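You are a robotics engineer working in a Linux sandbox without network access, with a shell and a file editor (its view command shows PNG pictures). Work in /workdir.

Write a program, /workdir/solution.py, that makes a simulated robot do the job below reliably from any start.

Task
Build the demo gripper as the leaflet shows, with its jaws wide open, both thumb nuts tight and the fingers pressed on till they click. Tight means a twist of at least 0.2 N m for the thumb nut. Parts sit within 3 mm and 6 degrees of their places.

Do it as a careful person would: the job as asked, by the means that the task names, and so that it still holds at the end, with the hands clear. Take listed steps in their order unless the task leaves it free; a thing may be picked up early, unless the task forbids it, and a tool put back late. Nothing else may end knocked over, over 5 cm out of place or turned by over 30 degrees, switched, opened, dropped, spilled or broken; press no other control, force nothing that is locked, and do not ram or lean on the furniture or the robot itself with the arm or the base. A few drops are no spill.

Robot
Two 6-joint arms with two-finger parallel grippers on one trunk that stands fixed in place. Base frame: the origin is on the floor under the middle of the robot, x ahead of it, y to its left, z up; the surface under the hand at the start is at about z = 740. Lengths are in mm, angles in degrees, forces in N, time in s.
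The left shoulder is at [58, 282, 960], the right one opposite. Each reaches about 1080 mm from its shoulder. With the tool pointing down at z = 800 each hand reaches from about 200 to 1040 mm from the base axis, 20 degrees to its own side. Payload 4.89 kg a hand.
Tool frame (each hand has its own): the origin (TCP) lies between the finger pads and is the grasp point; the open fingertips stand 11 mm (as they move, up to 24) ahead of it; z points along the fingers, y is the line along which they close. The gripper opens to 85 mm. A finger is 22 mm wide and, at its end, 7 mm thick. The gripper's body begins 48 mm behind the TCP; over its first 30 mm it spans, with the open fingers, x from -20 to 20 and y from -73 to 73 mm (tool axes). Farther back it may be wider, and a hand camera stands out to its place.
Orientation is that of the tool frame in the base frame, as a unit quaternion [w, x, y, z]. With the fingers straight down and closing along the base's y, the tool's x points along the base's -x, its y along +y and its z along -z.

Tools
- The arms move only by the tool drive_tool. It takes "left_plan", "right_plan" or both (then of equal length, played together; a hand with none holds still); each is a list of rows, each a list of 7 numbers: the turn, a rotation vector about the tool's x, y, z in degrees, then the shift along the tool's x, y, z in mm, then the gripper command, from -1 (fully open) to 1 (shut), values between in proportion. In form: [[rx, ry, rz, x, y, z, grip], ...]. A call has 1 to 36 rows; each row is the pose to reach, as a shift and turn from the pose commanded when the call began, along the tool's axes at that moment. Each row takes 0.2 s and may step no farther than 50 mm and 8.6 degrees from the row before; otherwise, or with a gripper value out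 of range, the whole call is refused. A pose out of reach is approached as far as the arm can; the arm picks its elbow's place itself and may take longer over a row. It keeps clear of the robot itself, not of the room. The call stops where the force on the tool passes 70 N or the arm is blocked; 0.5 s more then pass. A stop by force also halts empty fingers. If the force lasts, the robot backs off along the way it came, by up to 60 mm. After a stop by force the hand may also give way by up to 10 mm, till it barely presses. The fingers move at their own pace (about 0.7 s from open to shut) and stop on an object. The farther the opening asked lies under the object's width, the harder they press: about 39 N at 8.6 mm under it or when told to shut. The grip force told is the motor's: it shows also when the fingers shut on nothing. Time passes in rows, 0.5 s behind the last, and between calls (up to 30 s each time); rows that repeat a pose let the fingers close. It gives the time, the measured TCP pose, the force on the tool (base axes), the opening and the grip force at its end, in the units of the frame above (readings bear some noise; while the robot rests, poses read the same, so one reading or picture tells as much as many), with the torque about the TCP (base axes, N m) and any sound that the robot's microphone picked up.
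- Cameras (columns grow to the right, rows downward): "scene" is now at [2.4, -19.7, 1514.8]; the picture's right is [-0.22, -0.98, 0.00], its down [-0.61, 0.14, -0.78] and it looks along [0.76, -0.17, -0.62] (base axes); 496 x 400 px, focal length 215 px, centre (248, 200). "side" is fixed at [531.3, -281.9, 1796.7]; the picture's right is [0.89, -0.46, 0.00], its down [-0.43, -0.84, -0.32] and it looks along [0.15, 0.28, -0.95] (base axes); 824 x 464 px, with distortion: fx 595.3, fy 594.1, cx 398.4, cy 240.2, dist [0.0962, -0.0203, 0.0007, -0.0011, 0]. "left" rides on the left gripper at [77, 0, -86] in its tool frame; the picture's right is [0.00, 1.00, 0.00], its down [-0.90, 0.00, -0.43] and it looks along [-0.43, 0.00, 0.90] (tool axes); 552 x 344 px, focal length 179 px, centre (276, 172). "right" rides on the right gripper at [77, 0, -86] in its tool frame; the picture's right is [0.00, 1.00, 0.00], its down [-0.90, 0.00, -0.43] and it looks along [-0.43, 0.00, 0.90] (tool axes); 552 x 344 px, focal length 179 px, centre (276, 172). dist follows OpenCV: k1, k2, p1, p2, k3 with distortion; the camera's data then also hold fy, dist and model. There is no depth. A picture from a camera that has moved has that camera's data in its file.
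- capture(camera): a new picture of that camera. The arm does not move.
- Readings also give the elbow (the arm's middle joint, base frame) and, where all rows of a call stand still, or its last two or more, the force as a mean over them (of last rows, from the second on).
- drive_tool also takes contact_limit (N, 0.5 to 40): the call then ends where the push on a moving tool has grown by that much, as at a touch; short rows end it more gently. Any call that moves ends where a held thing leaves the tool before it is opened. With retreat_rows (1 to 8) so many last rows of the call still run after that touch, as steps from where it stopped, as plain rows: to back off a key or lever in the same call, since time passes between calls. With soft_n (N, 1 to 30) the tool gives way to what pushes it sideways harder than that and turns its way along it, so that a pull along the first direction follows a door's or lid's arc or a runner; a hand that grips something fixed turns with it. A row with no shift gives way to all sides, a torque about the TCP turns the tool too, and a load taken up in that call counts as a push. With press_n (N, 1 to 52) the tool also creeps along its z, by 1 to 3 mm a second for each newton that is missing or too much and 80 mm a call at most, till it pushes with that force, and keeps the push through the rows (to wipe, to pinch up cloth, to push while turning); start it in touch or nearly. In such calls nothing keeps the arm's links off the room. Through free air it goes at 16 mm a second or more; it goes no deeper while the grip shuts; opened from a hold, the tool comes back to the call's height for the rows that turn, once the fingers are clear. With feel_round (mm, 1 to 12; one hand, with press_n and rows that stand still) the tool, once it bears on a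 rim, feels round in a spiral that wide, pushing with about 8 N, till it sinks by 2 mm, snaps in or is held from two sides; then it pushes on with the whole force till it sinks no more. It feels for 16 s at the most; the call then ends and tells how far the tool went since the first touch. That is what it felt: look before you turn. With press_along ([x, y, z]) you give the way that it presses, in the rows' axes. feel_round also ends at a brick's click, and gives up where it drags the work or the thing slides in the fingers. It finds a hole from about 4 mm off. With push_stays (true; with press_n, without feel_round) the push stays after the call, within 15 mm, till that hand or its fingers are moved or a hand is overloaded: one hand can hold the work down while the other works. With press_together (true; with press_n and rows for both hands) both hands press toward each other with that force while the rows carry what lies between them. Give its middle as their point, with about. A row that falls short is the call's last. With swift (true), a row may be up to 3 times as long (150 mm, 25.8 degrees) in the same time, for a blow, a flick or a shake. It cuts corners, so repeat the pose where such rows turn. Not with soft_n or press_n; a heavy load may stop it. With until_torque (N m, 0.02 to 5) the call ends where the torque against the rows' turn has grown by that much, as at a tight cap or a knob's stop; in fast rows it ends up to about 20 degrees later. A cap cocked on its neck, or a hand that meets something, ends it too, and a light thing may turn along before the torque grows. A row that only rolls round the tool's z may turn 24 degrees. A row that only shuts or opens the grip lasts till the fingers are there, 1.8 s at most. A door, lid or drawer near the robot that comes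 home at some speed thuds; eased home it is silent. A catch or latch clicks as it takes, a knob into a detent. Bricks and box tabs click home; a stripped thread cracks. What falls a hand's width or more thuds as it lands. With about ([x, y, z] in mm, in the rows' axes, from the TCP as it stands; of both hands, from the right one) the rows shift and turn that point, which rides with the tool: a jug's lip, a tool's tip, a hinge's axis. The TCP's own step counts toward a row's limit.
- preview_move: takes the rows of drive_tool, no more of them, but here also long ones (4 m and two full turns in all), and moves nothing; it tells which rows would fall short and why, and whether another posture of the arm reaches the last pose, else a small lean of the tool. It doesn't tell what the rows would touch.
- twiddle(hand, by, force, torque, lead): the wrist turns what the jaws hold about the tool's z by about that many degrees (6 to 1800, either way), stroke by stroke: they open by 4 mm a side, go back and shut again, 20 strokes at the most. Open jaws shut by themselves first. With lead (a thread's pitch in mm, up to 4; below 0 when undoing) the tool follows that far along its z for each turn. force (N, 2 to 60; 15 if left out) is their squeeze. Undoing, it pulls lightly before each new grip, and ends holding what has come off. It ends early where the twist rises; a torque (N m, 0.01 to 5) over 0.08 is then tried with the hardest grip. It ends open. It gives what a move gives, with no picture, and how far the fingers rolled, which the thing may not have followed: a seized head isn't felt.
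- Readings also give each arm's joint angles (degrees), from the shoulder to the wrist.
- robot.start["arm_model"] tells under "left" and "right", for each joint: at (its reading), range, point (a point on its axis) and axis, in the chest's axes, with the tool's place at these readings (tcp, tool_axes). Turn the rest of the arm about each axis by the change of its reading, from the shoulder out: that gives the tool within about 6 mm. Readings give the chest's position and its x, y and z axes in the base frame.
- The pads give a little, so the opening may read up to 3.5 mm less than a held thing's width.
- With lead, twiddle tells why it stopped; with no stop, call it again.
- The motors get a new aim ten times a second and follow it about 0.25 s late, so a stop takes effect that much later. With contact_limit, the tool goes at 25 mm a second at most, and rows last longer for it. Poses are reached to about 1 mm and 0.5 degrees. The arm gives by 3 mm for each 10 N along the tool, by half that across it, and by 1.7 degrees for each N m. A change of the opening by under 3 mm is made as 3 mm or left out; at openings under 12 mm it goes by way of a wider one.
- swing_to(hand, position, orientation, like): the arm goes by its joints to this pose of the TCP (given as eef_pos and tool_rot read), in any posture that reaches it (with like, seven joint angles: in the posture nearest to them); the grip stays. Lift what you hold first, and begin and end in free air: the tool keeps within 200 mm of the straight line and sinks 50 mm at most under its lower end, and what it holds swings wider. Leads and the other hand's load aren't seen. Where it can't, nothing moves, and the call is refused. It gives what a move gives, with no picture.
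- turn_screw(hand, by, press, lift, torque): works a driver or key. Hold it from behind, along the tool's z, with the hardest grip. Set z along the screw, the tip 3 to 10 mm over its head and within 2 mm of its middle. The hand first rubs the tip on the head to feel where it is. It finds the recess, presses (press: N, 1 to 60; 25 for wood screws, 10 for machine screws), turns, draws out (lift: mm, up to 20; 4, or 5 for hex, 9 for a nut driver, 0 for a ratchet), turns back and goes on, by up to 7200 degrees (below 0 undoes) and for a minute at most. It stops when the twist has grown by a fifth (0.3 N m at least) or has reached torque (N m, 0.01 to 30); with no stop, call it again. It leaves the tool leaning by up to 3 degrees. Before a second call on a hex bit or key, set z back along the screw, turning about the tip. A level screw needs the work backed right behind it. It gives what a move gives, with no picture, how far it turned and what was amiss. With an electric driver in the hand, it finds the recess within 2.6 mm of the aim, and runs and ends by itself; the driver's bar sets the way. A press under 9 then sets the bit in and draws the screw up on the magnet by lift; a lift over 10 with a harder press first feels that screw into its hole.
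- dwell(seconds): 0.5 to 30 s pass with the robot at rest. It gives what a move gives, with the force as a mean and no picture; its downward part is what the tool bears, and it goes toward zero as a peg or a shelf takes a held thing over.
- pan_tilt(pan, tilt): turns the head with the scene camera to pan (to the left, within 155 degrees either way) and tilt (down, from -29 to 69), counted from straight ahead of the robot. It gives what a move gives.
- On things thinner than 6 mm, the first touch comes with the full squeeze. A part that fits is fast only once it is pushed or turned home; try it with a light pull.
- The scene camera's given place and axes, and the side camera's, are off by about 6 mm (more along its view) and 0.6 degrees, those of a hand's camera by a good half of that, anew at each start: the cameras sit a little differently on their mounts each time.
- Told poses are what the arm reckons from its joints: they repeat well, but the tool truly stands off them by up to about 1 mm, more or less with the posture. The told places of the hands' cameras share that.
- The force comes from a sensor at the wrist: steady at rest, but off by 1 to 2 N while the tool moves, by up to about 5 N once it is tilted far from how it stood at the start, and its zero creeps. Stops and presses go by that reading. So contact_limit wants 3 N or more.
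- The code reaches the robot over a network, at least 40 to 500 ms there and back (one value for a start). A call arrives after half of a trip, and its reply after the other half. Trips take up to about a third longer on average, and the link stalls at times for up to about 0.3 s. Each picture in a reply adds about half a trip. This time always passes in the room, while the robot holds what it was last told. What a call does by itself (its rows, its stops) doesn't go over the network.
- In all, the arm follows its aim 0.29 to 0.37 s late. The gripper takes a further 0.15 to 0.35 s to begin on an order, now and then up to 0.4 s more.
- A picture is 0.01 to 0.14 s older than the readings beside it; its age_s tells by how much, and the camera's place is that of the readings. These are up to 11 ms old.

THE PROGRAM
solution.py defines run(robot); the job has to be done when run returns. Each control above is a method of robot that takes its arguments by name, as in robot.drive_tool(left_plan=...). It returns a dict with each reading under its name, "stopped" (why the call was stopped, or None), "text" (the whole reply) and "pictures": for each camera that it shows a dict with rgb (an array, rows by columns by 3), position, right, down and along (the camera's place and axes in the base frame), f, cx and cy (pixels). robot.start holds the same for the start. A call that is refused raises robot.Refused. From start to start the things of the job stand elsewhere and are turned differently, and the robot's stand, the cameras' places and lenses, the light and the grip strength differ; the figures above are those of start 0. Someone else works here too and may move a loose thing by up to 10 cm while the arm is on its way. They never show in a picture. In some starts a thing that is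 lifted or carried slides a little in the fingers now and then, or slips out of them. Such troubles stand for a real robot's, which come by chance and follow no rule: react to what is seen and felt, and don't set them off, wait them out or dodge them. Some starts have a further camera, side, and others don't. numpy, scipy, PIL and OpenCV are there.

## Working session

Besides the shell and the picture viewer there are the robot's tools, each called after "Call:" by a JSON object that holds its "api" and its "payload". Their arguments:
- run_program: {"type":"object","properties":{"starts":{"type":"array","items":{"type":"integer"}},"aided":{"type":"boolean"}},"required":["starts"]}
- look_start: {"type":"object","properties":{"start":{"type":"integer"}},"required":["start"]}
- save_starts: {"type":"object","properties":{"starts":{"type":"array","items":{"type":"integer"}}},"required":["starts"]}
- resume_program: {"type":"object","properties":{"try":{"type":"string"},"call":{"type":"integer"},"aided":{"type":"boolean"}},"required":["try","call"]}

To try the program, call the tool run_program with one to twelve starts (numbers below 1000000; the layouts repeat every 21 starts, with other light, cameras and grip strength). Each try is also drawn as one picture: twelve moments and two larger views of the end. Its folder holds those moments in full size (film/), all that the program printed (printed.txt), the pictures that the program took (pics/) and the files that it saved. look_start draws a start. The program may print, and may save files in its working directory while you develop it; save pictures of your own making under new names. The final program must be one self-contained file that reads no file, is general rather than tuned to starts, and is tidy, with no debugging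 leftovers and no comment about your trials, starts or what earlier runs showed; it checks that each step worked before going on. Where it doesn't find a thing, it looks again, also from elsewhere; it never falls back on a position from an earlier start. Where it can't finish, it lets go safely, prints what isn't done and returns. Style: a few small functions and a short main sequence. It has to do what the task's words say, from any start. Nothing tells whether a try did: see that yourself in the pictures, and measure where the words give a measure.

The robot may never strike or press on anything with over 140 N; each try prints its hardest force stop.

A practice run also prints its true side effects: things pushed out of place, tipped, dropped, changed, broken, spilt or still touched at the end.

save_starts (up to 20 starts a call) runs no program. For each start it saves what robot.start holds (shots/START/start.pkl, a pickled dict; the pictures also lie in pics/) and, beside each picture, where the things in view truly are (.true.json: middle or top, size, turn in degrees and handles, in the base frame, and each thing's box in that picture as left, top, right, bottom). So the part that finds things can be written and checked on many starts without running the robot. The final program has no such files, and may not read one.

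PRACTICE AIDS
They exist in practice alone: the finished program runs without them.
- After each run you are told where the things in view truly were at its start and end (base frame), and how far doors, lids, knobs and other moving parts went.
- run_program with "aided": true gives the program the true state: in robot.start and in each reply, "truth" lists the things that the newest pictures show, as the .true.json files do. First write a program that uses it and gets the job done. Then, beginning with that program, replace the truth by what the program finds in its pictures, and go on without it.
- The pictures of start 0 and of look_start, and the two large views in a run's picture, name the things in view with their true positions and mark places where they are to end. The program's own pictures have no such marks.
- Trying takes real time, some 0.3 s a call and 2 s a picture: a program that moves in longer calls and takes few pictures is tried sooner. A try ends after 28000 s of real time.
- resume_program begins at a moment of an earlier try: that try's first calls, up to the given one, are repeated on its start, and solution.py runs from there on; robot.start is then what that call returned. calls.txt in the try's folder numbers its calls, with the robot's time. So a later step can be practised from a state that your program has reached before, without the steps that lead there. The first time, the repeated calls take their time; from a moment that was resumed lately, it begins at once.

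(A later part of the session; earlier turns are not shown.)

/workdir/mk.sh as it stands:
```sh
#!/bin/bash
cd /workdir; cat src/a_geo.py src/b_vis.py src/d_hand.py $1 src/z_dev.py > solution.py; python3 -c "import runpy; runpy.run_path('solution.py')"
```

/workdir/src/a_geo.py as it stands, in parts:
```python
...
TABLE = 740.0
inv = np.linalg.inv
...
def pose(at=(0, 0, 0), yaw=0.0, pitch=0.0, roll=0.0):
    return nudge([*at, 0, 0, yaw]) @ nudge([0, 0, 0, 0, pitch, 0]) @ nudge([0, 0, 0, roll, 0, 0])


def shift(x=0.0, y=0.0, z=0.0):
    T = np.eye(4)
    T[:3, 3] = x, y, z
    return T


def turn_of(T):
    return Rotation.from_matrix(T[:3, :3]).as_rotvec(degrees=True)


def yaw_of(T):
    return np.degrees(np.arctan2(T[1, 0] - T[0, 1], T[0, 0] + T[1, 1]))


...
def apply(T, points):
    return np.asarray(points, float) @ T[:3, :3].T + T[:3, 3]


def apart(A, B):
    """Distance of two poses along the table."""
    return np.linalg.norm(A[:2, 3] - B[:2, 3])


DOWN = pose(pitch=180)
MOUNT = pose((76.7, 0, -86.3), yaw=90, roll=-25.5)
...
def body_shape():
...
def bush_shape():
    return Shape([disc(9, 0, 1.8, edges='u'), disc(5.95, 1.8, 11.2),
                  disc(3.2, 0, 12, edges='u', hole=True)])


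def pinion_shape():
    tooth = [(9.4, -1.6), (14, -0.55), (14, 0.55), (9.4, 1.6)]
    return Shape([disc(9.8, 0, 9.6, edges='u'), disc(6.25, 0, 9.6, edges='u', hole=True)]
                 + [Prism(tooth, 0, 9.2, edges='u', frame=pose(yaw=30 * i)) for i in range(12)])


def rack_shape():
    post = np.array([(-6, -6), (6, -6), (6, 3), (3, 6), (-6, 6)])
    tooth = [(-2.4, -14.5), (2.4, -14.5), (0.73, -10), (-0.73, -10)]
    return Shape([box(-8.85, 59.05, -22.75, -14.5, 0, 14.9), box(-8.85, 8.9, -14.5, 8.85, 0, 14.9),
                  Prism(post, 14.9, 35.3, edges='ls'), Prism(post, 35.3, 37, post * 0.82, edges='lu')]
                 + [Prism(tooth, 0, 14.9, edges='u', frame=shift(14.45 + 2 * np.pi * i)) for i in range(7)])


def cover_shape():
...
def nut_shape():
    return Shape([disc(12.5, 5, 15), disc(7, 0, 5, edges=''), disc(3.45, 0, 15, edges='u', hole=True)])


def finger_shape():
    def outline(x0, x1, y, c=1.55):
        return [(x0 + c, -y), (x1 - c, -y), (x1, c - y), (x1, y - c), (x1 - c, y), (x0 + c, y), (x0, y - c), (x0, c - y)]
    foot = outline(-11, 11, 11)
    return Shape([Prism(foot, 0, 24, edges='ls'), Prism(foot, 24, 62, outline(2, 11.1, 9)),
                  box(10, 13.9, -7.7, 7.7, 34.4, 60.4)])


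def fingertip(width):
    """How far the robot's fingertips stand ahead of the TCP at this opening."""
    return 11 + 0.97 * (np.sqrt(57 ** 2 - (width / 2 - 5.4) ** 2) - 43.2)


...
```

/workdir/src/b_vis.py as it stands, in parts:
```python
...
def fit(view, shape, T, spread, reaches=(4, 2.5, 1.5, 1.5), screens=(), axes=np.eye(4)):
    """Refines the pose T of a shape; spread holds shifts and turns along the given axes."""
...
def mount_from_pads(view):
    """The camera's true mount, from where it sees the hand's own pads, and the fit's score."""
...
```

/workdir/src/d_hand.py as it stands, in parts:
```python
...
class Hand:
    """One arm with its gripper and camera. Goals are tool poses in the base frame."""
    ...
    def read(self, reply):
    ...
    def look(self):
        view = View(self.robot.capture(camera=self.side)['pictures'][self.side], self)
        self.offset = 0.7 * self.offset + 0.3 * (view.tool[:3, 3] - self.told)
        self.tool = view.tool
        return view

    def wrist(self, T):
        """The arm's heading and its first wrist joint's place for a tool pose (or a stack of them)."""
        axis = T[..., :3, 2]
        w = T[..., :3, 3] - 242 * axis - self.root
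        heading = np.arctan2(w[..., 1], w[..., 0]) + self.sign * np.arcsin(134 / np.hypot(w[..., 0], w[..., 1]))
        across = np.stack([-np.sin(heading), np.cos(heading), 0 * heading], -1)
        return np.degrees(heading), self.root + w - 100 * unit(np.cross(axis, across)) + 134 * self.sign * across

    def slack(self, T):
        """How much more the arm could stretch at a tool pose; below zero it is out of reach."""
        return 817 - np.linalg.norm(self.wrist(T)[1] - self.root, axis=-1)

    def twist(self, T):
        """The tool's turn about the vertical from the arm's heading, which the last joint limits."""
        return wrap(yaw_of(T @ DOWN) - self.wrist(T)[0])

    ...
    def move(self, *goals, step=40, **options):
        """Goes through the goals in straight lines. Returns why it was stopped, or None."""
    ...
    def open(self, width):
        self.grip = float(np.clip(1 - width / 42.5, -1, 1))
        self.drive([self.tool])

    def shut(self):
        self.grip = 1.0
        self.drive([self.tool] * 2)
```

View /workdir/start0/pics/000_scene.png

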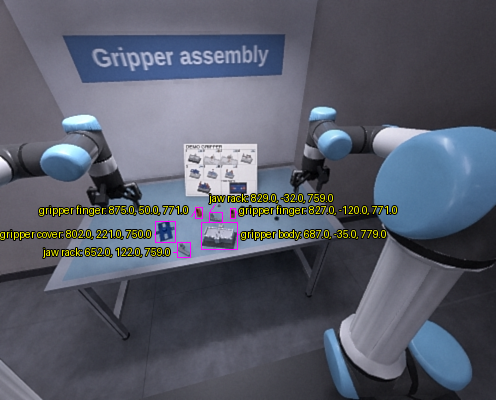

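View /workdir/runs/008_start11/film.png

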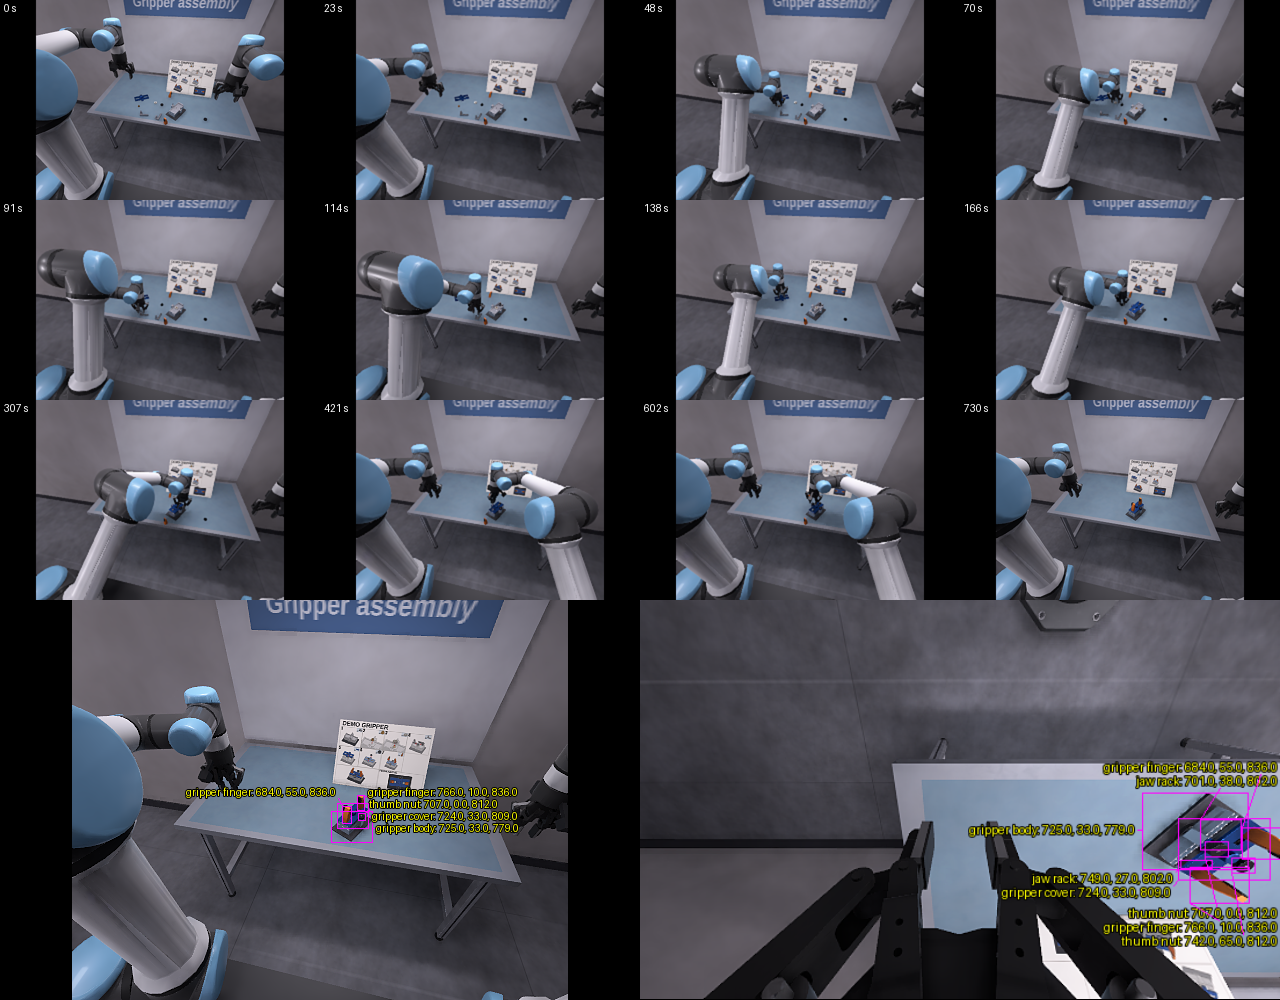

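```bash
cd /workdir && cat runs/008_start11/printed.txt | cut -c1-330 | head -150; cat up.py crop.py vis.py | head -120; python -c "
import pickle
d=pickle.load(open('shots/0/start.pkl','rb'))
print(d.keys()); print(d['arm_model']); print(d['text'])"
```

```text
left [-0.2 2.0 -4.6] r[0. 0. 0.] 0.7086513225345648
right [-0.2 -0.3 -8.7] r[-0.   0.  -0.1] 0.6203291999104688
left [-0.2 1.1 -4.3] r[-0.5  0.   0.1] [725.6 32.4 741.0] r[ -0.1   0.1 151.1] 0.6529922885413314
right [0.4 -0.7 -8.9] r[-0.2 -0.1 -0. ] [724.9 31.6 739.1] r[ -0.    0.1 151.2] 0.6168343810673065
== bush left 0 23.1
bush seen [0.8 1.3 0.0] r[0. 0. 0.] 0.66
  grasp err [0.2 0.3 0.6] r[0.  0.  0.2]
   t=49.7 left stopped=None F=[-0.2  1.1  1. ] w=11.6 :: left_mean force: [-0.22, 0.73, 0.35] | right_mean force: [0.41, 0.34, -0.13]
  width 11.6 29.4 [-0.2  1.1  1. ]
  held [0.3 0.2 -0.0] r[-0.1 -0.2 -0. ] 0.52 11.6
  hover held [0.4 -0.1 -0.1] r[-0.  -0.2 -0. ] 0.5 body [0.0 0.3 0.3] r[-0.1  0.  -0. ] 0.6
  above [-0.1 0.3 -15.2] r[-0.1 -0.3 -0.1] [-0.2  1.2 -0.2]
   t=59.9 left stopped=stopped in row 9 (left hand): the force on the tool changed by as much as was asked; the commanded pose now lies on the row's line, as far along as the tool got F=[0.2 1.3 0.2] w=11.6 :: stopped in row 9 (left hand): the force on the tool changed by as much as was asked; the commanded pose now lies on the 
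  insert stopped in row 9 (left hand): the force on the tool changed by as much as was asked; the commanded pose now lies on the row's line, as far along as the tool got [-1.0 0.1 -8.7] r[ 0.1 -0.2 -0.1] [0.2 1.3 0.2]
   t=61.2 left stopped=None F=[-0.5  1.4 -0.4] w=22.0 :: left_mean force: [0.06, 1.43, 0.03] | right_mean force: [0.56, 0.43, -0.07]
  placed [-0.2 -0.5 46.9] r[  0.1   0.  -90. ] 0.52 body [0.0 -0.1 -0.3] r[-0.1 -0.   0.2] 0.6
== pinion left 45 63.0
pinion seen [1.0 2.0 0.1] r[0.  0.  0.6] 0.75
  grasp err [0.4 0.2 0.6] r[0.  0.  0.1]
   t=71.5 left stopped=None F=[0.1 1.1 0.3] w=27.3 :: left_mean force: [0.01, 0.89, 0.23] | right_mean force: [0.52, 0.47, -0.09]
  width 27.3 28.5 [0.1 1.1 0.3]
  held [0.2 0.3 0.1] r[ 0.  -0.1 -1.2] 0.52 27.3
  hover held [0.1 0.5 0.2] r[ 0.3 -0.5  0.9] 0.55 body [0.3 0.2 0.0] r[-0.1  0.1  0. ] 0.6
  above [0.4 0.0 -12.7] r[0.  0.1 0.2] [-0.2  0.8  0.1]
   t=81.1 left stopped=stopped in row 8 (left hand): the force on the tool changed by as much as was asked; the commanded pose now lies on the row's line, as far along as the tool got F=[0.3 1.9 0.4] w=27.3 :: stopped in row 8 (left hand): the force on the tool changed by as much as was asked; the commanded pose now lies on the 
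  insert stopped in row 8 (left hand): the force on the tool changed by as much as was asked; the commanded pose now lies on the row's line, as far along as the tool got [-0.9 0.1 -6.8] r[0.1 0.  0.2] [0.3 1.9 0.4]
   t=82.4 left stopped=None F=[0.3 0.8 0.1] w=37.1 :: left_mean force: [0.36, 1.25, 0.23] | right_mean force: [0.55, 0.43, -0.03]
  placed [0.2 -0.2 49.2] r[  -0.1   -0.  -148.8] 0.73 body [-0.0 -0.2 -0.1] r[-0.1  0.  -0. ] 0.64
== rack left 90 84.1
rack seen [0.4 1.1 0.4] r[ 0.   0.  -0.2] 0.77
  grasp err [0.4 0.6 0.7] r[-0.1 -0.   0. ]
   t=92.4 left stopped=None F=[-0.7  0.8 -0.1] w=11.9 :: left_mean force: [-0.35, 0.77, 0.09] | right_mean force: [0.37, 0.24, 0.01]
  width 11.9 28.8 [-0.7  0.8 -0.1]
  held [0.1 0.2 0.4] r[-0.5 -0.1  0. ] 0.63 11.9
  hover held [0.1 -0.2 0.4] r[ 0.5 -0.1 -0.2] 0.59 body [0.2 -0.2 -0.1] r[ 0.  -0.1 -0.1] 0.65
  above [-0.2 -0.2 -17.1] r[-0.  -0.1  0.2] [-0.1  1.2 -1.6]
  insert None [-0.6 0.2 1.5] r[ 0.2  0.1 -0.1] [-3.2 -0.4  0.8]
   t=106.3 left stopped=None F=[ 0.3  0.4 -0.2] w=22.3 :: left_mean force: [0.06, 0.26, -0.26] | right_mean force: [0.28, 0.01, 0.1]
  placed [-49.2 -0.3 44.7] r[0.1 0.  0.3] 0.73 body [-0.3 0.1 0.1] r[ 0.1 -0.1 -0.1] 0.67
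== rack left 0 108.1
rack seen [1.5 0.6 0.4] r[0.  0.  0.1] 0.62
  grasp err [-0.1 -0.7 -0.3] r[0.1 0.1 0.2]
   t=117.7 left stopped=None F=[0.1 0.2 0.3] w=11.9 :: left_mean force: [-0.11, 0.28, 0.33] | right_mean force: [0.3, 0.01, 0.08]
  width 11.9 28.9 [0.1 0.2 0.3]
  held [-0.2 -0.0 -0.1] r[-0.1  0.   1.1] 0.69 11.9
  hover held [-0.1 0.0 -0.1] r[-0.   0.3  0.4] 0.63 body [0.2 0.1 -0.1] r[ 0.  -0.  -0.2] 0.65
  above [-0.3 -0.3 -17.1] r[-0.2  0.  -0.3] [ 0.   0.7 -1.8]
  insert None [-0.5 0.4 0.7] r[-0.2 -0.2 -0.1] [3.3 0.6 0.7]
   t=128.7 left stopped=None F=[ 0.   1.  -0.9] w=22.3 :: left_mean force: [1.0, 1.01, -0.19] | right_mean force: [0.3, -0.06, 0.32]
  placed [49.2 -0.3 45.2] r[ -0.1   0.2 179.7] 0.66 body [0.1 0.1 0.1] r[ 0.  0. -0.] 0.66
== cover left 90 130.5
cover seen [-0.1 1.3 0.6] r[ 0.   0.  -0.4] 0.76
  grasp err [-0.6 -0.4 0.1] r[-0.  -0.4 -0. ]
   t=139.3 left stopped=None F=[-0.5  0.4 -0.1] w=22.0 :: left_mean force: [-0.08, 0.26, -0.03] | right_mean force: [0.35, -0.14, 0.27]
  width 22.0 29.5 [-0.5  0.4 -0.1]
  held [-0.0 -0.8 0.3] r[-0.3 -0.1 -0.2] 0.78 22.0
  hover held [0.1 -0.0 0.0] r[-0.1  0.1  0. ] 0.72 body [0.1 -0.2 0.0] r[ 0.1 -0.  -0.1] 0.64
  above [-0.2 -0.5 -24.5] r[0.  0.1 0.2] [-0.1  1.4 -1. ]
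  insert None [0.2 0.1 0.3] r[0.1 0.2 0.2] [0.2 1.  0.5]
   t=154.2 left stopped=None F=[0.5 1.3 0.3] w=29.9 :: left_mean force: [0.1, 1.11, 0.23] | right_mean force: [0.32, -0.18, 0.24]
  placed [-0.5 -0.4 59.4] r[-0.3  0.   0.3] 0.74 body [0.1 0.5 0.3] r[ 0.  -0.  -0.2] 0.62
== nut left 0 156.0
nut seen [1.8 0.7 0.1] r[ 0.  0. -0.] 0.75
  grasp err [-0.0 -0.5 -0.1] r[-0.3  0.1 -0.1]
   t=165.8 left stopped=None F=[ 0.6  0.8 -0.2] w=24.9 :: left_mean force: [0.56, 0.5, -0.04] | right_mean force: [0.39, -0.17, 0.11]
  width 24.9 29.1 [ 0.6  0.8 -0.2]
  held [0.1 -0.0 -0.1] r[ 0.   1.2 -0. ] 0.64 24.9
  hover held [0.2 0.0 0.0] r[-0.1 -1.6 -0. ] 0.69 body [0.4 -1.4 -0.5] r[-0.1  0.  -0. ] 0.66
  above [0.5 0.2 -16.9] r[ 0.2 -0.2 -0.1] [-0.4  0.6 -0.3]
   t=176.4 left stopped=stopped in row 13 (left hand): the force on the tool changed by as much as was asked; the commanded pose now lies on the row's line, as far along as the tool got F=[0.1 0.7 0.1] w=24.4 :: stopped in row 13 (left hand): the force on the tool changed by as much as was asked; the commanded pose now lies on t
  insert stopped in row 13 (left hand): the force on the tool changed by as much as was asked; the commanded pose now lies on the row's line, as far along as the tool got [0.5 -0.4 -4.8] r[-0.2  0.1 -0.1] [0.1 0.7 0.1]
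   t=243.6 left stopped=None F=[-0.6 -0.5 -0.7] w=37.1 :: left_mean force: [-0.14, 0.05, -0.7] | right_mean force: [0.33, -0.02, 0.15] | fingers rolled: 1140.0 | strokes: 7
  tw [1.4 -0.5 -2.2] r[  -0.5   -0.9 -120.1] {'stopped': None, 'time': 243.6, 'chest position': [-0.1, 0.1, 959.9], 'chest axes': [[1.0, 0.0, 0.0], [0.0, 1.0, 0.0], [0.0, 0.0, 1.0]], 'head pan, tilt': [11.4, 41.9], 'fingers rolled': 1140.0, 'strokes': 7, 'truth': [{'name': 'gripper body', 'centre': [725.0, 32.0, 779.0], 'size': 
   t=307.1 left stopped=None F=[-0.1  1.1 -0.3] w=37.7 :: left_mean force: [-0.15, 1.02, -0.39] | right_mean force: [0.46, 0.09, 0.12] | fingers rolled: 900.0 | strokes: 6
  tw [1.6 0.0 -1.7] r[   0.3   -1.6 -120.7] {'stopped': None, 'time': 307.1, 'chest position': [-0.1, 0.1, 959.9], 'chest axes': [[1.0, 0.0, 0.0], [0.0, 1.0, 0.0], [0.0, 0.0, 1.0]], 'head pan, tilt': [11.4, 41.9], 'fingers rolled': 900.0, 'strokes': 6, 'truth': [{'name': 'gripper body', 'centre': [725.0, 32.0, 779.0], 'size': [1
   t=334.4 left stopped=the twist at the wrist rose to the torque asked for F=[ 0.   0.7 -0.4] w=37.7 :: left_mean force: [-0.11, 0.65, -0.32] | right_mean force: [0.46, 0.15, 0.13] | fingers rolled: 158.0 | strokes: 3 | stopped: the twist at the wrist rose to the torque asked for
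  tw [1.2 -0.5 -1.2] r[   0.8   -1.6 -147.5] {'stopped': 'the twist at the wrist rose to the torque asked for', 'time': 334.4, 'chest position': [-0.1, 0.1, 959.9], 'chest axes': [[1.0, 0.0, 0.0], [0.0, 1.0, 0.0], [0.0, 0.0, 1.0]], 'head pan, tilt': [11.4, 41.9], 'fingers rolled': 158.0, 'strokes': 3, 'truth': [{'name': 'gripper
   t=398.8 left stopped=None F=[-0.1  0.7 -0.4] w=37.7 :: left_mean force: [-0.12, 1.0, -0.65] | right_mean force: [0.44, 0.18, 0.0] | fingers rolled: 438.0 | strokes: 7
  tw [1.3 -0.4 -1.1] r[ -2.3   0.8 123.9] {'stopped': None, 'time': 398.8, 'chest position': [-0.1, 0.1, 959.9], 'chest axes': [[1.0, 0.0, 0.0], [0.0, 1.0, 0.0], [0.0, 0.0, 1.0]], 'head pan, tilt': [11.4, 41.9], 'fingers rolled': 438.0, 'strokes': 7, 'truth': [{'name': 'gripper body', 'centre': [725.0, 32.0, 779.0], 'size': [150
   t=400.4 left stopped=None F=[-0.4  1.  -0.6] w=34.8 :: left_mean force: [-0.18, 0.95, -0.64] | right_mean force: [0.45, 0.18, -0.01]
  placed [0.1 36.5 65.2] r[ -0.    0.1 -90. ] 0.64 body [0.0 1.5 0.2] r[-0.   0.1 -0.1] 0.79
== nut right 0 41.3
nut seen [0.3 -0.3 -0.2] r[ 0.  0. -0.] 0.69
  grasp err [0.0 0.3 -0.1] r[-0.2 -0.   0.2]
   t=415.1 right stopped=None F=[0.4 0.2 0.2] w=25.2 :: left_mean force: [0.49, 0.32, -0.66] | right_mean force: [0.41, 0.17, 0.35]
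  width 25.2 28.6 [0.4 0.2 0.2]
  held [-0.2 0.1 -0.5] r[-0.   1.2 -0. ] 0.58 25.2
  hover held [-0.1 0.0 -0.4] r[-0.   0.2 -0. ] 0.6 body [0.3 0.2 -0.0] r[-0.   0.  -0.2] 0.69
  above [-0.4 -0.3 -17.6] r[-0.2  0.2  0.1] [ 0.5 -0.1  0.1]
   t=424.8 right stopped=stopped in row 11 (right hand): the force on the tool changed by as much as was asked; the commanded pose now lies on the row's line, as far along as the tool got F=[0.  0.2 0.6] w=25.2 :: stopped in row 11 (right hand): the force on the tool changed by as much as was asked; the commanded pose now lies o
  insert stopped in row 11 (right hand): the force on the tool changed by as much as was asked; the commanded pose now lies on the row's line, as far along as the tool got [-0.1 -0.3 -5.0] r[-0.2  0.2 -0.4] [0.  0.2 0.6]
   t=491.1 right stopped=None F=[ 0.3  0.1 -0.1] w=38.0 :: left_mean force: [0.05, 0.59, -0.51] | right_mean force: [0.52, 0.12, -0.05] | fingers rolled: 1090.0 | strokes: 7
  tw [-0.4 0.4 -3.2] r[  -0.     1.4 -170.9] {'stopped': None, 'time': 491.1, 'chest position': [-0.1, 0.1, 959.9], 'chest axes': [[1.0, 0.0, 0.0], [0.0, 1.0, 0.0], [0.0, 0.0, 1.0]], 'head pan, tilt': [11.4, 41.9], 'fingers rolled': 1090.0, 'strokes': 7, 'truth': [{'name': 'gripper body', 'centre': [725.0, 32.0, 779.0], 'size': 
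   t=555.8 right stopped=None F=[ 0.5 -0.3  0.1] w=37.7 :: left_mean force: [0.17, 0.84, -0.34] | right_mean force: [0.38, -0.31, 0.18] | fingers rolled: 900.0 | strokes: 6
  tw [-1.0 0.6 -1.6] r[  -0.1    2.1 -171.3] {'stopped': None, 'time': 555.8, 'chest position': [-0.1, 0.1, 959.9], 'chest axes': [[1.0, 0.0, 0.0], [0.0, 1.0, 0.0], [0.0, 0.0, 1.0]], 'head pan, tilt': [11.4, 41.9], 'fingers rolled': 900.0, 'strokes': 6, 'truth': [{'name': 'gripper body', 'centre': [724.0, 33.0, 779.0], 'size': [
   t=601.8 right stopped=the twist at the wrist rose to the torque asked for F=[ 1.2  1.9 -0.3] w=36.5 :: left_mean force: [-0.04, 1.22, -0.29] | right_mean force: [1.24, 1.46, -0.33] | fingers rolled: 226.0 | strokes: 5 | stopped: the twist at the wrist rose to the torque asked for
  tw [-1.1 0.5 -1.6] r[ 1.  -0.9 73. ] {'stopped': 'the twist at the wrist rose to the torque asked for', 'time': 601.8, 'chest position': [-0.1, 0.1, 959.9], 'chest axes': [[1.0, 0.0, 0.0], [0.0, 1.0, 0.0], [0.0, 0.0, 1.0]], 'head pan, tilt': [11.4, 41.9], 'fingers rolled': 226.0, 'strokes': 5, 'truth': [{'name': 'gripper body'
   t=663.6 right stopped=None F=[0.6 0.3 0.1] w=57.7 :: left_mean force: [-0.45, 0.87, -0.55] | right_mean force: [0.58, -0.03, 0.28] | fingers rolled: 471.0 | strokes: 8
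  tw [-0.2 0.7 -1.7] r[   0.4    2.3 -165.3] {'stopped': None, 'time': 663.6, 'chest position': [-0.1, 0.1, 959.9], 'chest axes': [[1.0, 0.0, 0.0], [0.0, 1.0, 0.0], [0.0, 0.0, 1.0]], 'head pan, tilt': [11.4, 41.9], 'fingers rolled': 471.0, 'strokes': 8, 'truth': [{'name': 'gripper body', 'centre': [725.0, 33.0, 779.0], 'size': [
   t=665.1 right stopped=None F=[ 0.5 -0.1  0. ] w=34.8 :: left_mean force: [-0.46, 0.85, -0.55] | right_mean force: [0.74, -0.08, 0.16]
  placed [0.1 -37.5 64.4] r[ -0.1  -0.  -90. ] 0.63 body [0.1 -0.2 -0.3] r[ 0.  -0.   0.3] 0.54
== finger left 180 406.5
finger seen [-0.8 -1.1 -0.2] r[0.  0.  0.8] 0.58
  grasp err [-0.0 -0.4 0.0] r[-0.1  0.1 -0.1]
   t=680.9 left stopped=None F=[-0.1  0.1 -0.2] w=22.0 :: left_mean force: [0.02, 0.26, -0.12] | right_mean force: [0.67, 0.22, 0.01]
  width 22.0 29.0 [-0.1  0.1 -0.2]
  held [0.2 -0.1 0.7] r[ 0.2 -0.2  0. ] 0.6 22.0
  hover held [0.3 0.1 0.5] r[ 0.1  0.6 -0.1] 0.67 body [0.2 -0.3 0.1] r[0.  0.  0.1] 0.85
  above [0.2 0.1 -19.3] r[-0.1 -0.2  0.2] [-0.1  1.2 -0.6]
  insert None [-0.4 -0.1 -0.3] r[ 0.1  0.  -0.2] [-1.3  1.4  3.1]
   t=693.6 left stopped=None F=[-4.   4.8 28.6] w=22.0 :: left_mean force: [-4.91, 4.1, 24.47] | right_mean force: [0.58, 0.31, -0.15] | heard: snap
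  press [-0.8 0.1 3.0] r[-0.1 -0.4 -0.2] [-4.   4.8 28.6] {'stopped': None, 'time': 693.6, 'chest position': [-0.7, 0.0, 960.0], 'chest axes': [[1.0, 0.0, 0.0008], [0.0, 1.0, -0.0001], [-0.0008, 0.0001, 1.0]], 'head pan, tilt': [11.4, 41.9], 'heard': 'snap', 'truth': [{'name': 'gripper body', 'centre': [725.0, 33.0, 779.0], 'siz
   t=695.8 left stopped=None F=[-0.6  1.5  0.2] w=31.9 :: left_mean force: [-0.5, 1.33, 0.18] | right_mean force: [0.37, 0.18, -0.29]
  placed [-49.4 -0.1 64.8] r[-0.   0.2 -0.5] 0.56 body [0.1 -0.0 0.0] r[-0. -0.  0.] 0.87
== finger left 0 697.6
finger seen [0.3 1.2 0.2] r[ 0.  0. -1.] 0.55
  grasp err [-0.3 -0.0 -0.4] r[ 0.   0.2 -0.3]
   t=706.2 left stopped=None F=[0.5 0.5 0.3] w=22.0 :: left_mean force: [0.25, 0.75, 0.18] | right_mean force: [0.36, 0.2, -0.36]
  width 22.0 28.5 [0.5 0.5 0.3]
  held [-0.8 0.0 0.3] r[-0.   0.5  0.5] 0.54 22.0
  hover held [-0.4 0.1 0.2] r[ 0.1  0.1 -0.7] 0.49 body [0.7 -0.3 0.0] r[ 0.  0. -0.] 0.73
  above [-0.6 -0.3 -19.9] r[-0.1 -0.2 -0.1] [-0.1  1.1  0. ]
   t=717.3 left stopped=stopped in row 15 (left hand): the force on the tool changed by as much as was asked; the commanded pose now lies on the row's line, as far along as the tool got F=[0.4 0.1 1. ] w=22.0 :: stopped in row 15 (left hand): the force on the tool changed by as much as was asked; the commanded pose now lies on t
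  insert stopped in row 15 (left hand): the force on the tool changed by as much as was asked; the commanded pose now lies on the row's line, as far along as the tool got [-0.5 0.1 -0.9] r[-0.1 -0.2 -0.1] [0.4 0.1 1. ]
   t=720.1 left stopped=None F=[-4.1  4.2 28.1] w=22.0 :: left_mean force: [-3.91, 3.6, 23.87] | right_mean force: [0.35, 0.4, -0.26] | heard: snap
  press [-1.0 0.1 2.4] r[-0.3 -0.6 -0.1] [-4.1  4.2 28.1] {'stopped': None, 'time': 720.1, 'chest position': [-0.8, 0.0, 960.1], 'chest axes': [[1.0, 0.0, 0.0007], [0.0, 1.0, 0.0], [-0.0007, 0.0, 1.0]], 'head pan, tilt': [11.4, 41.9], 'heard': 'snap', 'truth': [{'name': 'gripper body', 'centre': [725.0, 33.0, 779.0], 'size': [15
   t=722.1 left stopped=None F=[-0.2  0.9 -0.4] w=32.5 :: left_mean force: [0.14, 0.58, -0.06] | right_mean force: [0.72, 0.54, -0.21]
  placed [47.9 -0.5 65.9] r[  0.    0.1 179.8] 0.55 body [0.0 -0.2 0.2] r[0.  0.  0.1] 0.63
import sys,cv2,numpy as np
# up.py out scale cols files...(file[:x0,y0,x1,y1])
out,sc,cols=sys.argv[1],float(sys.argv[2]),int(sys.argv[3])
ims=[]
for a in sys.argv[4:]:
    f,*c=a.split(':'); im=cv2.imread(f)
    if c:
        x0,y0,x1,y1=map(int,c[0].split(',')); im=im[y0:y1,x0:x1]
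    im=cv2.resize(im,None,fx=sc,fy=sc,interpolation=cv2.INTER_CUBIC)
    cv2.putText(im,f.split('/')[-1][:-4],(3,14),0,0.5,(0,255,255),1)
    ims.append(im)
h=max(i.shape[0] for i in ims); w=max(i.shape[1] for i in ims)
ims=[cv2.copyMakeBorder(i,0,h-i.shape[0],0,w-i.shape[1],0) for i in ims]
while len(ims)%cols: ims.append(np.zeros_like(ims[0]))
cv2.imwrite(out,np.vstack([np.hstack(ims[i:i+cols]) for i in range(0,len(ims),cols)]))
import cv2,pickle,numpy as np,sys
def proj(p,X):
    d=np.asarray(X,float)-p['position']; z=d@p['along']
    return np.stack([p['cx']+p['f']*(d@p['right'])/z,p['cy']+p['f']*(d@p['down'])/z],-1)
def sheet(items,out,cols,hw,hh,sc,gamma=1):
    ims=[]
    for name,p,t in items:
        u,v=proj(p,t)
        M=np.array([[sc,0,-sc*(u-hw)],[0,sc,-sc*(v-hh)]])
        im=cv2.warpAffine(np.ascontiguousarray(p['rgb'][...,::-1]),M,(int(2*hw*sc),int(2*hh*sc)),flags=cv2.INTER_CUBIC)
        if gamma!=1: im=(255*(im/255.)**gamma).astype(np.uint8)
        im=np.ascontiguousarray(im[::-1,::-1])
        cv2.putText(im,name,(3,14),0,0.5,(0,255,255),1); ims.append(im)
    while len(ims)%cols: ims.append(np.zeros_like(ims[0]))
    cv2.imwrite(out,np.vstack([np.hstack(ims[i:i+cols]) for i in range(0,len(ims),cols)]))
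T0={'body':[687,-35,790],'rack':[652,122,755],'gear':[656,256,745],'cover':[802,221,745],'nut':[756,-340,747],'finger':[827,-120,771],'bush':[933,-61,746]}
if __name__=='__main__':
    d=pickle.load(open('runs/006_start0/shots.pkl','rb'))
    def sel(n,keys=None): return [(k,v[0],T0[k.split('_')[0]]) for k,v in d.items() if k.split('_')[0] in n and (keys is None or k in keys)]
    sheet(sel(['body'],['body_0_0','body_-90_0','body_0_-35','body_-90_-35']),'v/a.png',2,135,105,3.5)
    sheet(sel(['rack'])[2:],'v/b.png',4,65,65,3.6)
import cv2
import numpy as np
from scipy.spatial.transform import Rotation

def unit(v):
    v = np.asarray(v, float)
    return v / np.linalg.norm(v, axis=-1, keepdims=True)

def pose(at=(0, 0, 0), yaw=0.0, pitch=0.0, roll=0.0):
    T = np.eye(4)
    T[:3, :3] = Rotation.from_euler('ZYX', [yaw, pitch, roll], degrees=True).as_matrix()
    T[:3, 3] = at
    return T

def nudge(d):
    T = np.eye(4)
    T[:3, :3] = Rotation.from_rotvec(d[3:], degrees=True).as_matrix()
    T[:3, 3] = d[:3]
    return T

inv = np.linalg.inv
def apply(T, points):
    return np.asarray(points, float) @ T[:3, :3].T + T[:3, 3]
def yaw_of(T):
    return np.degrees(np.arctan2(T[1, 0], T[0, 0]))

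MOUNT = pose((76.7, 0, -86.3), 90, 0, -25.5)

def rect(x0, x1, y0, y1):
    return np.array([(x0, y0), (x1, y0), (x1, y1), (x0, y1)], float)
def circle(r, x=0.0, y=0.0, n=32):
    a = np.arange(n) * 2 * np.pi / n
    return np.c_[x + r * np.cos(a), y + r * np.sin(a)]

class Prism:
    def __init__(self, low, z0, z1, high=None, hole=False, edges='lus'):
        high = low if high is None else high
        n = len(low)
        a, b = np.c_[low, np.full(n, z0)], np.c_[high, np.full(n, z1)]
        a2, b2 = np.roll(a, -1, 0), np.roll(b, -1, 0)
        sides = unit(np.cross(b2 - a, b - a2))
        self.normals = np.vstack([sides, (0, 0, -1), (0, 0, 1)])
        self.offsets = np.r_[(sides * a).sum(1), -z0, z1]
        self.hole = hole
        self.corners = np.vstack([a, b])
        none = np.zeros((n, 3))
        rims = {'l': (a, a2, none, none), 'u': (b, b2, none, none),
                's': (a, b, sides, np.roll(sides, 1, 0)) if n > 12 else (a, b, none, none)}
        self.edges = [np.vstack(x) for x in zip(*(rims[k] for k in edges))] if edges else None
    def holds(self, points):
        return (points @ self.normals.T < self.offsets).all(-1)
    def hides(self, points, eye):
        h0 = points @ self.normals.T - self.offsets + 0.12
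        h1 = eye @ self.normals.T - self.offsets + 0.12
        t = h0 / np.where(h0 == h1, 1e-9, h0 - h1)
        enter = np.where(h0 > 0, np.where(h1 > 0, 2, t), 0).max(1)
        leave = np.where((h0 <= 0) & (h1 > 0), t, 1).min(1)
        return enter < leave

class Shape:
    def __init__(self, prisms, step=1.5, like=None):
        self.solids = [p for p in prisms if not p.hole]
        pr = [p for p in prisms if p.edges]
        a, b, n1, n2 = (np.vstack(x) for x in zip(*(p.edges for p in pr)))
        owner = np.concatenate([np.full(len(p.edges[0]), i) for i, p in enumerate(pr)])
        if like is None:
            count = np.maximum(1, np.round(np.linalg.norm(b - a, axis=1) / step)).astype(int)
            k = np.repeat(np.arange(len(a)), count)
            t = np.concatenate([(np.arange(c) + 0.5) / c for c in count])
            P, D = a[k] + (b - a)[k] * t[:, None], unit(b - a)[k]
            u = unit(np.cross(D, (0.31, 0.53, 0.79)))
            ang = (np.arange(36) * np.pi / 18)[None, :, None]
            ring = P[:, None] + 0.2 * (np.cos(ang) * u[:, None] + np.sin(ang) * np.cross(D, u)[:, None])
            keep = np.ones(len(P), bool)
            full = np.any([s.holds(ring) for s in self.solids], 0).mean(1)
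            for i, p in enumerate(pr):
                m = owner[k] == i
                if not p.hole:
                    own = p.holds(ring[m]).mean(1)
                    keep[m] = (full[m] < own + 0.02) | ((abs(full[m] - 0.5) > 0.04) & (full[m] < 0.9))
            self.k, self.t = k[keep], t[keep]
        else:
            self.k, self.t = like.k, like.t
        k = self.k
dict_keys(['stopped', 'text', 'time', 'left_eef_pos', 'left_tool_rot', 'left_contact_force', 'left_torque', 'left_grip_width', 'left_grasp_force', 'left_joint angles', 'left_elbow', 'right_eef_pos', 'right_tool_rot', 'right_contact_force', 'right_torque', 'right_grip_width', 'right_grasp_force', 'right_joint angles', 'right_elbow', 'chest position', 'chest axes', 'head pan, tilt', 'pictures', 'arm_model'])
{'left': {'at': [0.85, 11.18, 0.0, 91.94, 103.15, 89.89, 0.94], 'range': [[-170.0, 170.0], [-95.0, 112.0], [0.0, 0.0], [2.0, 164.0], [-66.0, 273.0], [-170.0, 170.0], [-175.0, 175.0]], 'point': [[60.0, 420.0, 0.0], [57.9, 282.0, 0.0], [57.9, 282.0, 0.0], [142.3, 411.8, 416.9], [524.0, 406.1, 328.0], [522.1, 279.1, 328.0], [622.2, 277.4, 228.0]], 'axis': [[0.0, 0.0, -1.0], [0.0149, 0.9999, 0.0], [0.0, 0.0, 0.0], [0.0149, 0.9999, 0.0], [-0.0149, -0.9999, 0.0], [0.9999, -0.0149, 0.0006], [-0.0006, 0.002, 1.0]], 'slides': [False, False, False, False, False, False, False], 'tcp': [622.3, 277.1, 86.0], 'tool_axes': [[-1.0, -0.0015, -0.0006], [-0.0015, 1.0, -0.002], [0.0006, -0.002, -1.0]]}, 'right': {'at': [-10.93, 7.07, 0.0, 99.26, 106.29, 90.11, -10.93], 'range': [[-170.0, 170.0], [-95.0, 112.0], [0.0, 0.0], [2.0, 164.0], [-66.0, 273.0], [-170.0, 170.0], [-175.0, 175.0]], 'point': [[60.0, -420.0, 0.0], [86.2, -284.5, 0.0], [86.2, -284.5, 0.0], [112.7, -423.0, 421.8], [482.0, -494.4, 311.6], [506.1, -369.7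, 311.6], [604.2, -388.9, 211.5]], 'axis': [[0.0, 0.0, 1.0], [0.1897, 0.9818, 0.0], [0.0, 0.0, 0.0], [0.1897, 0.9818, 0.0], [-0.1897, -0.9818, 0.0], [-0.9818, 0.1897, 0.0007], [-0.0011, -0.0018, -1.0]], 'slides': [False, False, False, False, False, False, False], 'tcp': [604.0, -389.1, 69.5], 'tool_axes': [[-1.0, 0.0, 0.0011], [0.0, 1.0, -0.0018], [-0.0011, -0.0018, -1.0]]}}
time: 0.0
left_eef_pos: [622.5, 276.9, 1046.0]
left_tool_rot: [0.0, -0.001, 1.0, -0.001]
left_contact_force: [0.0, 0.0, 0.0]
left_torque: [0.0, 0.0, 0.0]
left_grip_width: 85.0
left_grasp_force: 0.0
left_joint angles: [0.9, 11.2, 0.0, 91.9, 103.2, 89.9, 0.9]
left_elbow: [141.9, 412.1, 1376.9]
right_eef_pos: [603.7, -389.4, 1029.5]
right_tool_rot: [-0.001, 0.0, 1.0, -0.001]
right_contact_force: [0.0, 0.0, 0.0]
right_torque: [0.0, 0.0, 0.0]
right_grip_width: 85.0
right_grasp_force: 0.1
right_joint angles: [-10.9, 7.1, 0.0, 99.3, 106.3, 90.1, -10.9]
right_elbow: [111.9, -423.1, 1381.8]
chest position: [0.1, 0.0, 960.0]
chest axes: [[1.0, -0.0004, 0.0], [0.0004, 1.0, 0.0], [0.0, 0.0, 1.0]]
head pan, tilt: [-12.6, 38.6]
```

```bash
cd /workdir && cat > src/z_dev.py <<'EOF'


import pickle as _pk, time as _time
np.set_printoptions(precision=2, suppress=True, linewidth=200)
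_views = []
def P(T): return f"[{T[0,3]:.1f} {T[1,3]:.1f} {T[2,3]:.1f}] r{turn_of(T).round(1)}"
_look0 = Hand.look
def _look(self, tag=''):
    rep = self.robot.capture(camera=self.side)
    pic = rep['pictures'][self.side]
    class R:
        def capture(s, camera): return {'pictures': {camera: pic}}
    r, self.robot = self.robot, R()
    v = _look0(self); self.robot = r
    v.n = len(_views); v.truth = rep.get('truth')
    _views.append(dict(pic=pic, side=self.side, width=self.width, mount=self.mount, tag=tag, time=self.reply['time'], truth=rep.get('truth')))
    return v
Hand.look = _look
def extra(o):
    keep = [l for l in o['text'].split('\n') if not any(k in l for k in ('_eef_pos','_tool_rot','_contact_force','_torque:','_grip_width','_grasp_force','_joint angles','_elbow','chest ','head pan','time:','joints allow','mean force','truth','stopped in row'))]
    return ' | '.join(keep)[:300]
_read0 = Hand.read
def _read(self, o):
    _read0(self, o)
    e = extra(o)
    if e or o['stopped']: print(f"   t={o['time']} {self.side} stopped={str(o['stopped'])[:90]} F={self.force} w={self.width} :: {e}")
    return o
Hand.read = _read
_run0 = run
def run(robot):
    try:
        _run0(robot)
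    finally:
        _pk.dump(_views, open('views.pkl', 'wb'))
EOF
cat > x0.py <<'EOF'

SH = dict(body=body_shape(), bush=bush_shape(), pinion=pinion_shape(), rack=rack_shape(), cover=cover_shape(), nut=nut_shape(), finger=finger_shape())
NAMES = {'gripper body':'body','flanged bush':'bush','pinion gear':'pinion','jaw rack':'rack','gripper cover':'cover','thumb nut':'nut','gripper finger':'finger'}
GR = dict(bush=(3,12,90),pinion=(2,27.3,30),rack=(19,12,90),cover=(7,22,90),nut=(7,25,90),finger=(10,22,180))
def truths(lst):
    out=[]
    for t in lst or []:
        if t['name'] in NAMES:
            k=NAMES[t['name']]; T=pose((*t['centre'][:2],TABLE),t['yaw'])
            out.append((k,T@shift(*{'rack':(-25,7),'finger':(-1.5,0)}.get(k,(0,0)))))
    return out
def merge(W,new):
    for k,T in new:
        if not any(k==k2 and apart(T,T2)<5 for k2,T2 in W): W.append((k,T))
def up(T,dz): return shift(z=dz)@T
def at_z(T,z): return up(T,z-T[2,3])
def travel(h,T,z=900):
    s=h.move(at_z(h.tool,max(z,h.tool[2,3])),at_z(T,max(z,T[2,3])),T)
    if s: print('travel',s)
def begin(robot):
    hands=[Hand(robot,s) for s in('left','right')]
    for h in hands:
        h.park=pose((560,430*h.sign,1000))@DOWN; h.move(h.park)
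    return hands
EOF
cat x0.py > x3.py; cat >> x3.py <<'EOF'
def run(robot):
    W=truths(robot.start['truth']); hands=begin(robot); h=hands[1]
    B=[T for k,T in W if k=='body'][0]
    travel(h,pose((760,-150,930))@DOWN); h.mount,sc=mount_from_pads(h.look('pads')); print(sc)
    G=max((shift(x,0,25)@pose(yaw=a)@pose(pitch=-p)@DOWN@shift(z=-fingertip(57)) for x in (-26,26) for a in (0,180) for p in (15,)),key=lambda G:h.slack(B@G))
    print(P(G),h.slack(B@G),h.slack(up(B@G,80)))
    travel(h,up(B@G,70),880); v=h.look('body'); B,sc=fit(v,SH['body'],B,[3,3,1,0,0,2]); print(P(B),sc)
    h.move(B@G,step=10,contact_limit=10); h.shut(); print(h.width,h.force)
    for dz in 1,2,3,5,10,20,70:
        h.move(up(B@G,dz),step=10); o=h.read(robot.dwell(seconds=0.6)); print(dz,h.force,o['right_torque'],h.width)
    v=h.look('held'); B2,sc=fit(v,SH['body'],up(B,70),[3,3,3,3,3,3]); print(P(inv(up(B,70))@B2),sc)
    N=pose((770,-330,TABLE),yaw_of(B)+45)
    h.move(up(N@G,70),step=20); h.move(up(N@G,5),step=20);h.move(up(N@G,-2),step=2,contact_limit=20); print(h.force,P(inv(N@G)@h.tool))
    h.move(shift(-15)@N@G,step=3); print(h.force)
    h.open(85); h.move(up(h.tool,100)); h.look('end'); travel(h,h.park)
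EOF
./mk.sh x3.py
```

```text
(no output)
```

Call:
{"api": "run_program", "payload": {"starts": [13], "aided": true}}

```text
start 13: the program ran to its end; ended at 60 s after 31 calls; force stops 0; side effects: none; picture: runs/009_start13/film.png
truly, at the start (base frame, mm): gripper body middle [915.0, -68.0, 779.0], turned -118.0 degrees; flanged bush middle [724.0, 129.0, 746.0], turned 141.0 degrees; pinion gear middle [724.0, 394.0, 745.0], turned -148.0 degrees; jaw rack middle [623.0, 148.0, 759.0], turned -106.0 degrees; jaw rack middle [771.0, -32.0, 759.0], turned 47.0 degrees; gripper cover middle [790.0, 251.0, 750.0], turned 94.0 degrees; thumb nut middle [646.0, -240.0, 747.0], turned 25.0 degrees; gripper finger middle [628.0, -89.0, 771.0], turned -58.0 degrees; thumb nut middle [647.0, -188.0, 747.0], turned 74.0 degrees; gripper finger middle [849.0, -191.0, 771.0], turned 171.0 degrees
truly, at the end (base frame, mm): gripper body middle [755.0, -331.0, 779.0], turned -73.0 degrees; flanged bush middle [724.0, 129.0, 746.0], turned 141.0 degrees; pinion gear middle [724.0, 394.0, 745.0], turned -148.0 degrees; jaw rack middle [623.0, 148.0, 759.0], turned -106.0 degrees; jaw rack middle [771.0, -32.0, 759.0], turned 47.0 degrees; gripper cover middle [790.0, 251.0, 750.0], turned 94.0 degrees; thumb nut middle [646.0, -240.0, 747.0], turned 25.0 degrees; gripper finger middle [628.0, -89.0, 771.0], turned -58.0 degrees; thumb nut middle [647.0, -188.0, 747.0], turned 74.0 degrees; gripper finger middle [849.0, -191.0, 771.0], turned 171.0 degrees
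0.6411311927266056
[31.1 -0.0 44.0] r[-178.5    0.    23.5] 70.58192567029107 61.877949776880655
[915.2 -68.3 740.2] r[  -0.    -0.  -118.4] 0.5240016389589608
58.1 [-1.4  0.1 -0.1]
1 [-2.3 -4.   0.6] [-0.09, -0.1, 0.04] 58.1
2 [-5.9 -3.6 -0.2] [0.23, -0.12, 0.07] 58.1
3 [ 0.8  0.1 -7.9] [-0.22, 0.25, 0.03] 58.1
5 [  0.7  -0.2 -12.5] [-0.31, 0.3, 0.01] 58.1
10 [  0.1  -0.1 -12.6] [-0.31, 0.21, 0.0] 58.1
20 [  0.6   0.5 -12. ] [-0.42, 0.27, -0.03] 58.1
70 [  0.9   0.4 -12.1] [-0.4, 0.33, 0.01] 58.1
[-0.5 0.4 -0.9] r[-0.1  0.5 -0.2] 0.45800960280366576
[ 0.3  3.  -4.8] [0.2 0.4 -0.5] r[-0.1 -0.3  0.1]
[ 4.3 -1.2 -0.3]
```

```bash
cd /workdir && cat x0.py > x2.py; cat >> x2.py <<'EOF'
def show(v,W):
    for t in v.truth or []:
        if t['name'] in NAMES:
            (k,T),=truths([t])
            if t['tilt']>3 or not any(k==k2 and apart(T,T2)<4 for k2,T2 in W): print('      changed:',k,t['centre'],t['yaw'],t['tilt'])
def run(robot):
    W=truths(robot.start['truth']); hands=begin(robot)
    for h in hands:
        for i,y in enumerate((400,220,40)):
            travel(h,pose((760,y*h.sign,930),-90*h.sign)@DOWN); v=h.look('survey'); merge(W,truths(v.truth))
            if i==0: h.mount,sc=mount_from_pads(v); print('mount',P(inv(MOUNT)@h.mount),sc)
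        travel(h,pose((720,200*h.sign,980))@DOWN); v=h.look('survey2'); merge(W,truths(v.truth))
        travel(h,h.park)
    print(len(W),[(k,T[:2,3]) for k,T in W])
    for h in hands:
      for n,(k,T) in enumerate(list(W)):
        if max(hands,key=lambda h:h.slack(up(T@DOWN,100))) is not h: continue
        head=h.wrist(T@DOWN)[0]
        A=next(A for A in (pose((*T[:2,3],740),head,-p)@DOWN@shift(z=-130) for p in (0,10,20,30,40)) if h.slack(A)>10 and h.slack(at_z(A,900))>0)
        h.grip=-1.0
        travel(h,A); v=h.look(k+' above'); print('==',k,T[:2,3],h.reply['time']); show(v,W)
        if k=='body' or h.slack(at_z(T@DOWN,900))<10: continue
        tips,w,per=GR[k]
        near=[X for k2,X in truths(v.truth) if k2==k and apart(X,T)<120]
        if not near: continue
        T=min(near,key=lambda X:apart(X,T)); W[n]=(k,T)
        def room(a):
            G=T@pose(yaw=a)
            return min(np.linalg.norm(apply(inv(G),X[:3,3]+(0,0,0))*(1,0.5,0))-{'body':70,'cover':50,'rack':30}.get(k2,0) for k2,X in W if X is not T)
        turn=max([a+(15 if k=='pinion' else 0) for a in range(0,360,per) if abs(h.twist(T@pose(yaw=a)@DOWN))<120],key=room)
        G=shift(z=tips)@pose(yaw=turn)@DOWN@shift(z=-fingertip(w)); h.grip=1-(w+16)/42.5
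        travel(h,up(T@G,45),860); v=h.look(k+' pre'); show(v,W)
        near=[X for k2,X in truths(v.truth) if k2==k and apart(X,T)<4]
        if not near: continue
        T,sc=fit(v,SH[k],T,[3,3,0.5,0,0,3 if k not in('bush','nut') else 0])
        if h.move(T@G,step=5,contact_limit=10): h.move(up(h.tool,100)); continue
        h.shut(); w0=h.width; out=[]
        for X in (up(T@G,30),up(T@G,120),shift(-80)@up(T@G,120),up(T@G,30)):
            h.move(X); out.append(h.width)
            if h.width<w0-3: break
        v=h.look(k+' held'); Hh,sc=fit(v,SH[k],v.tool@inv(G),[3,0.3,3,0.5,4,2 if k not in('bush','nut') else 0],axes=v.tool)
        print('   widths',w0,out,'held',P(G@inv(v.tool)@Hh),round(sc,2))
        if h.width>w0-3: h.move(up(T@G,8),step=20); h.move(up(T@G,-1),step=2,contact_limit=6)
        h.open(w+16); h.move(up(h.tool,100)); v=h.look(k+' after'); show(v,W)
      travel(h,h.park)
EOF
./mk.sh x2.py
```

```text
(no output)
```

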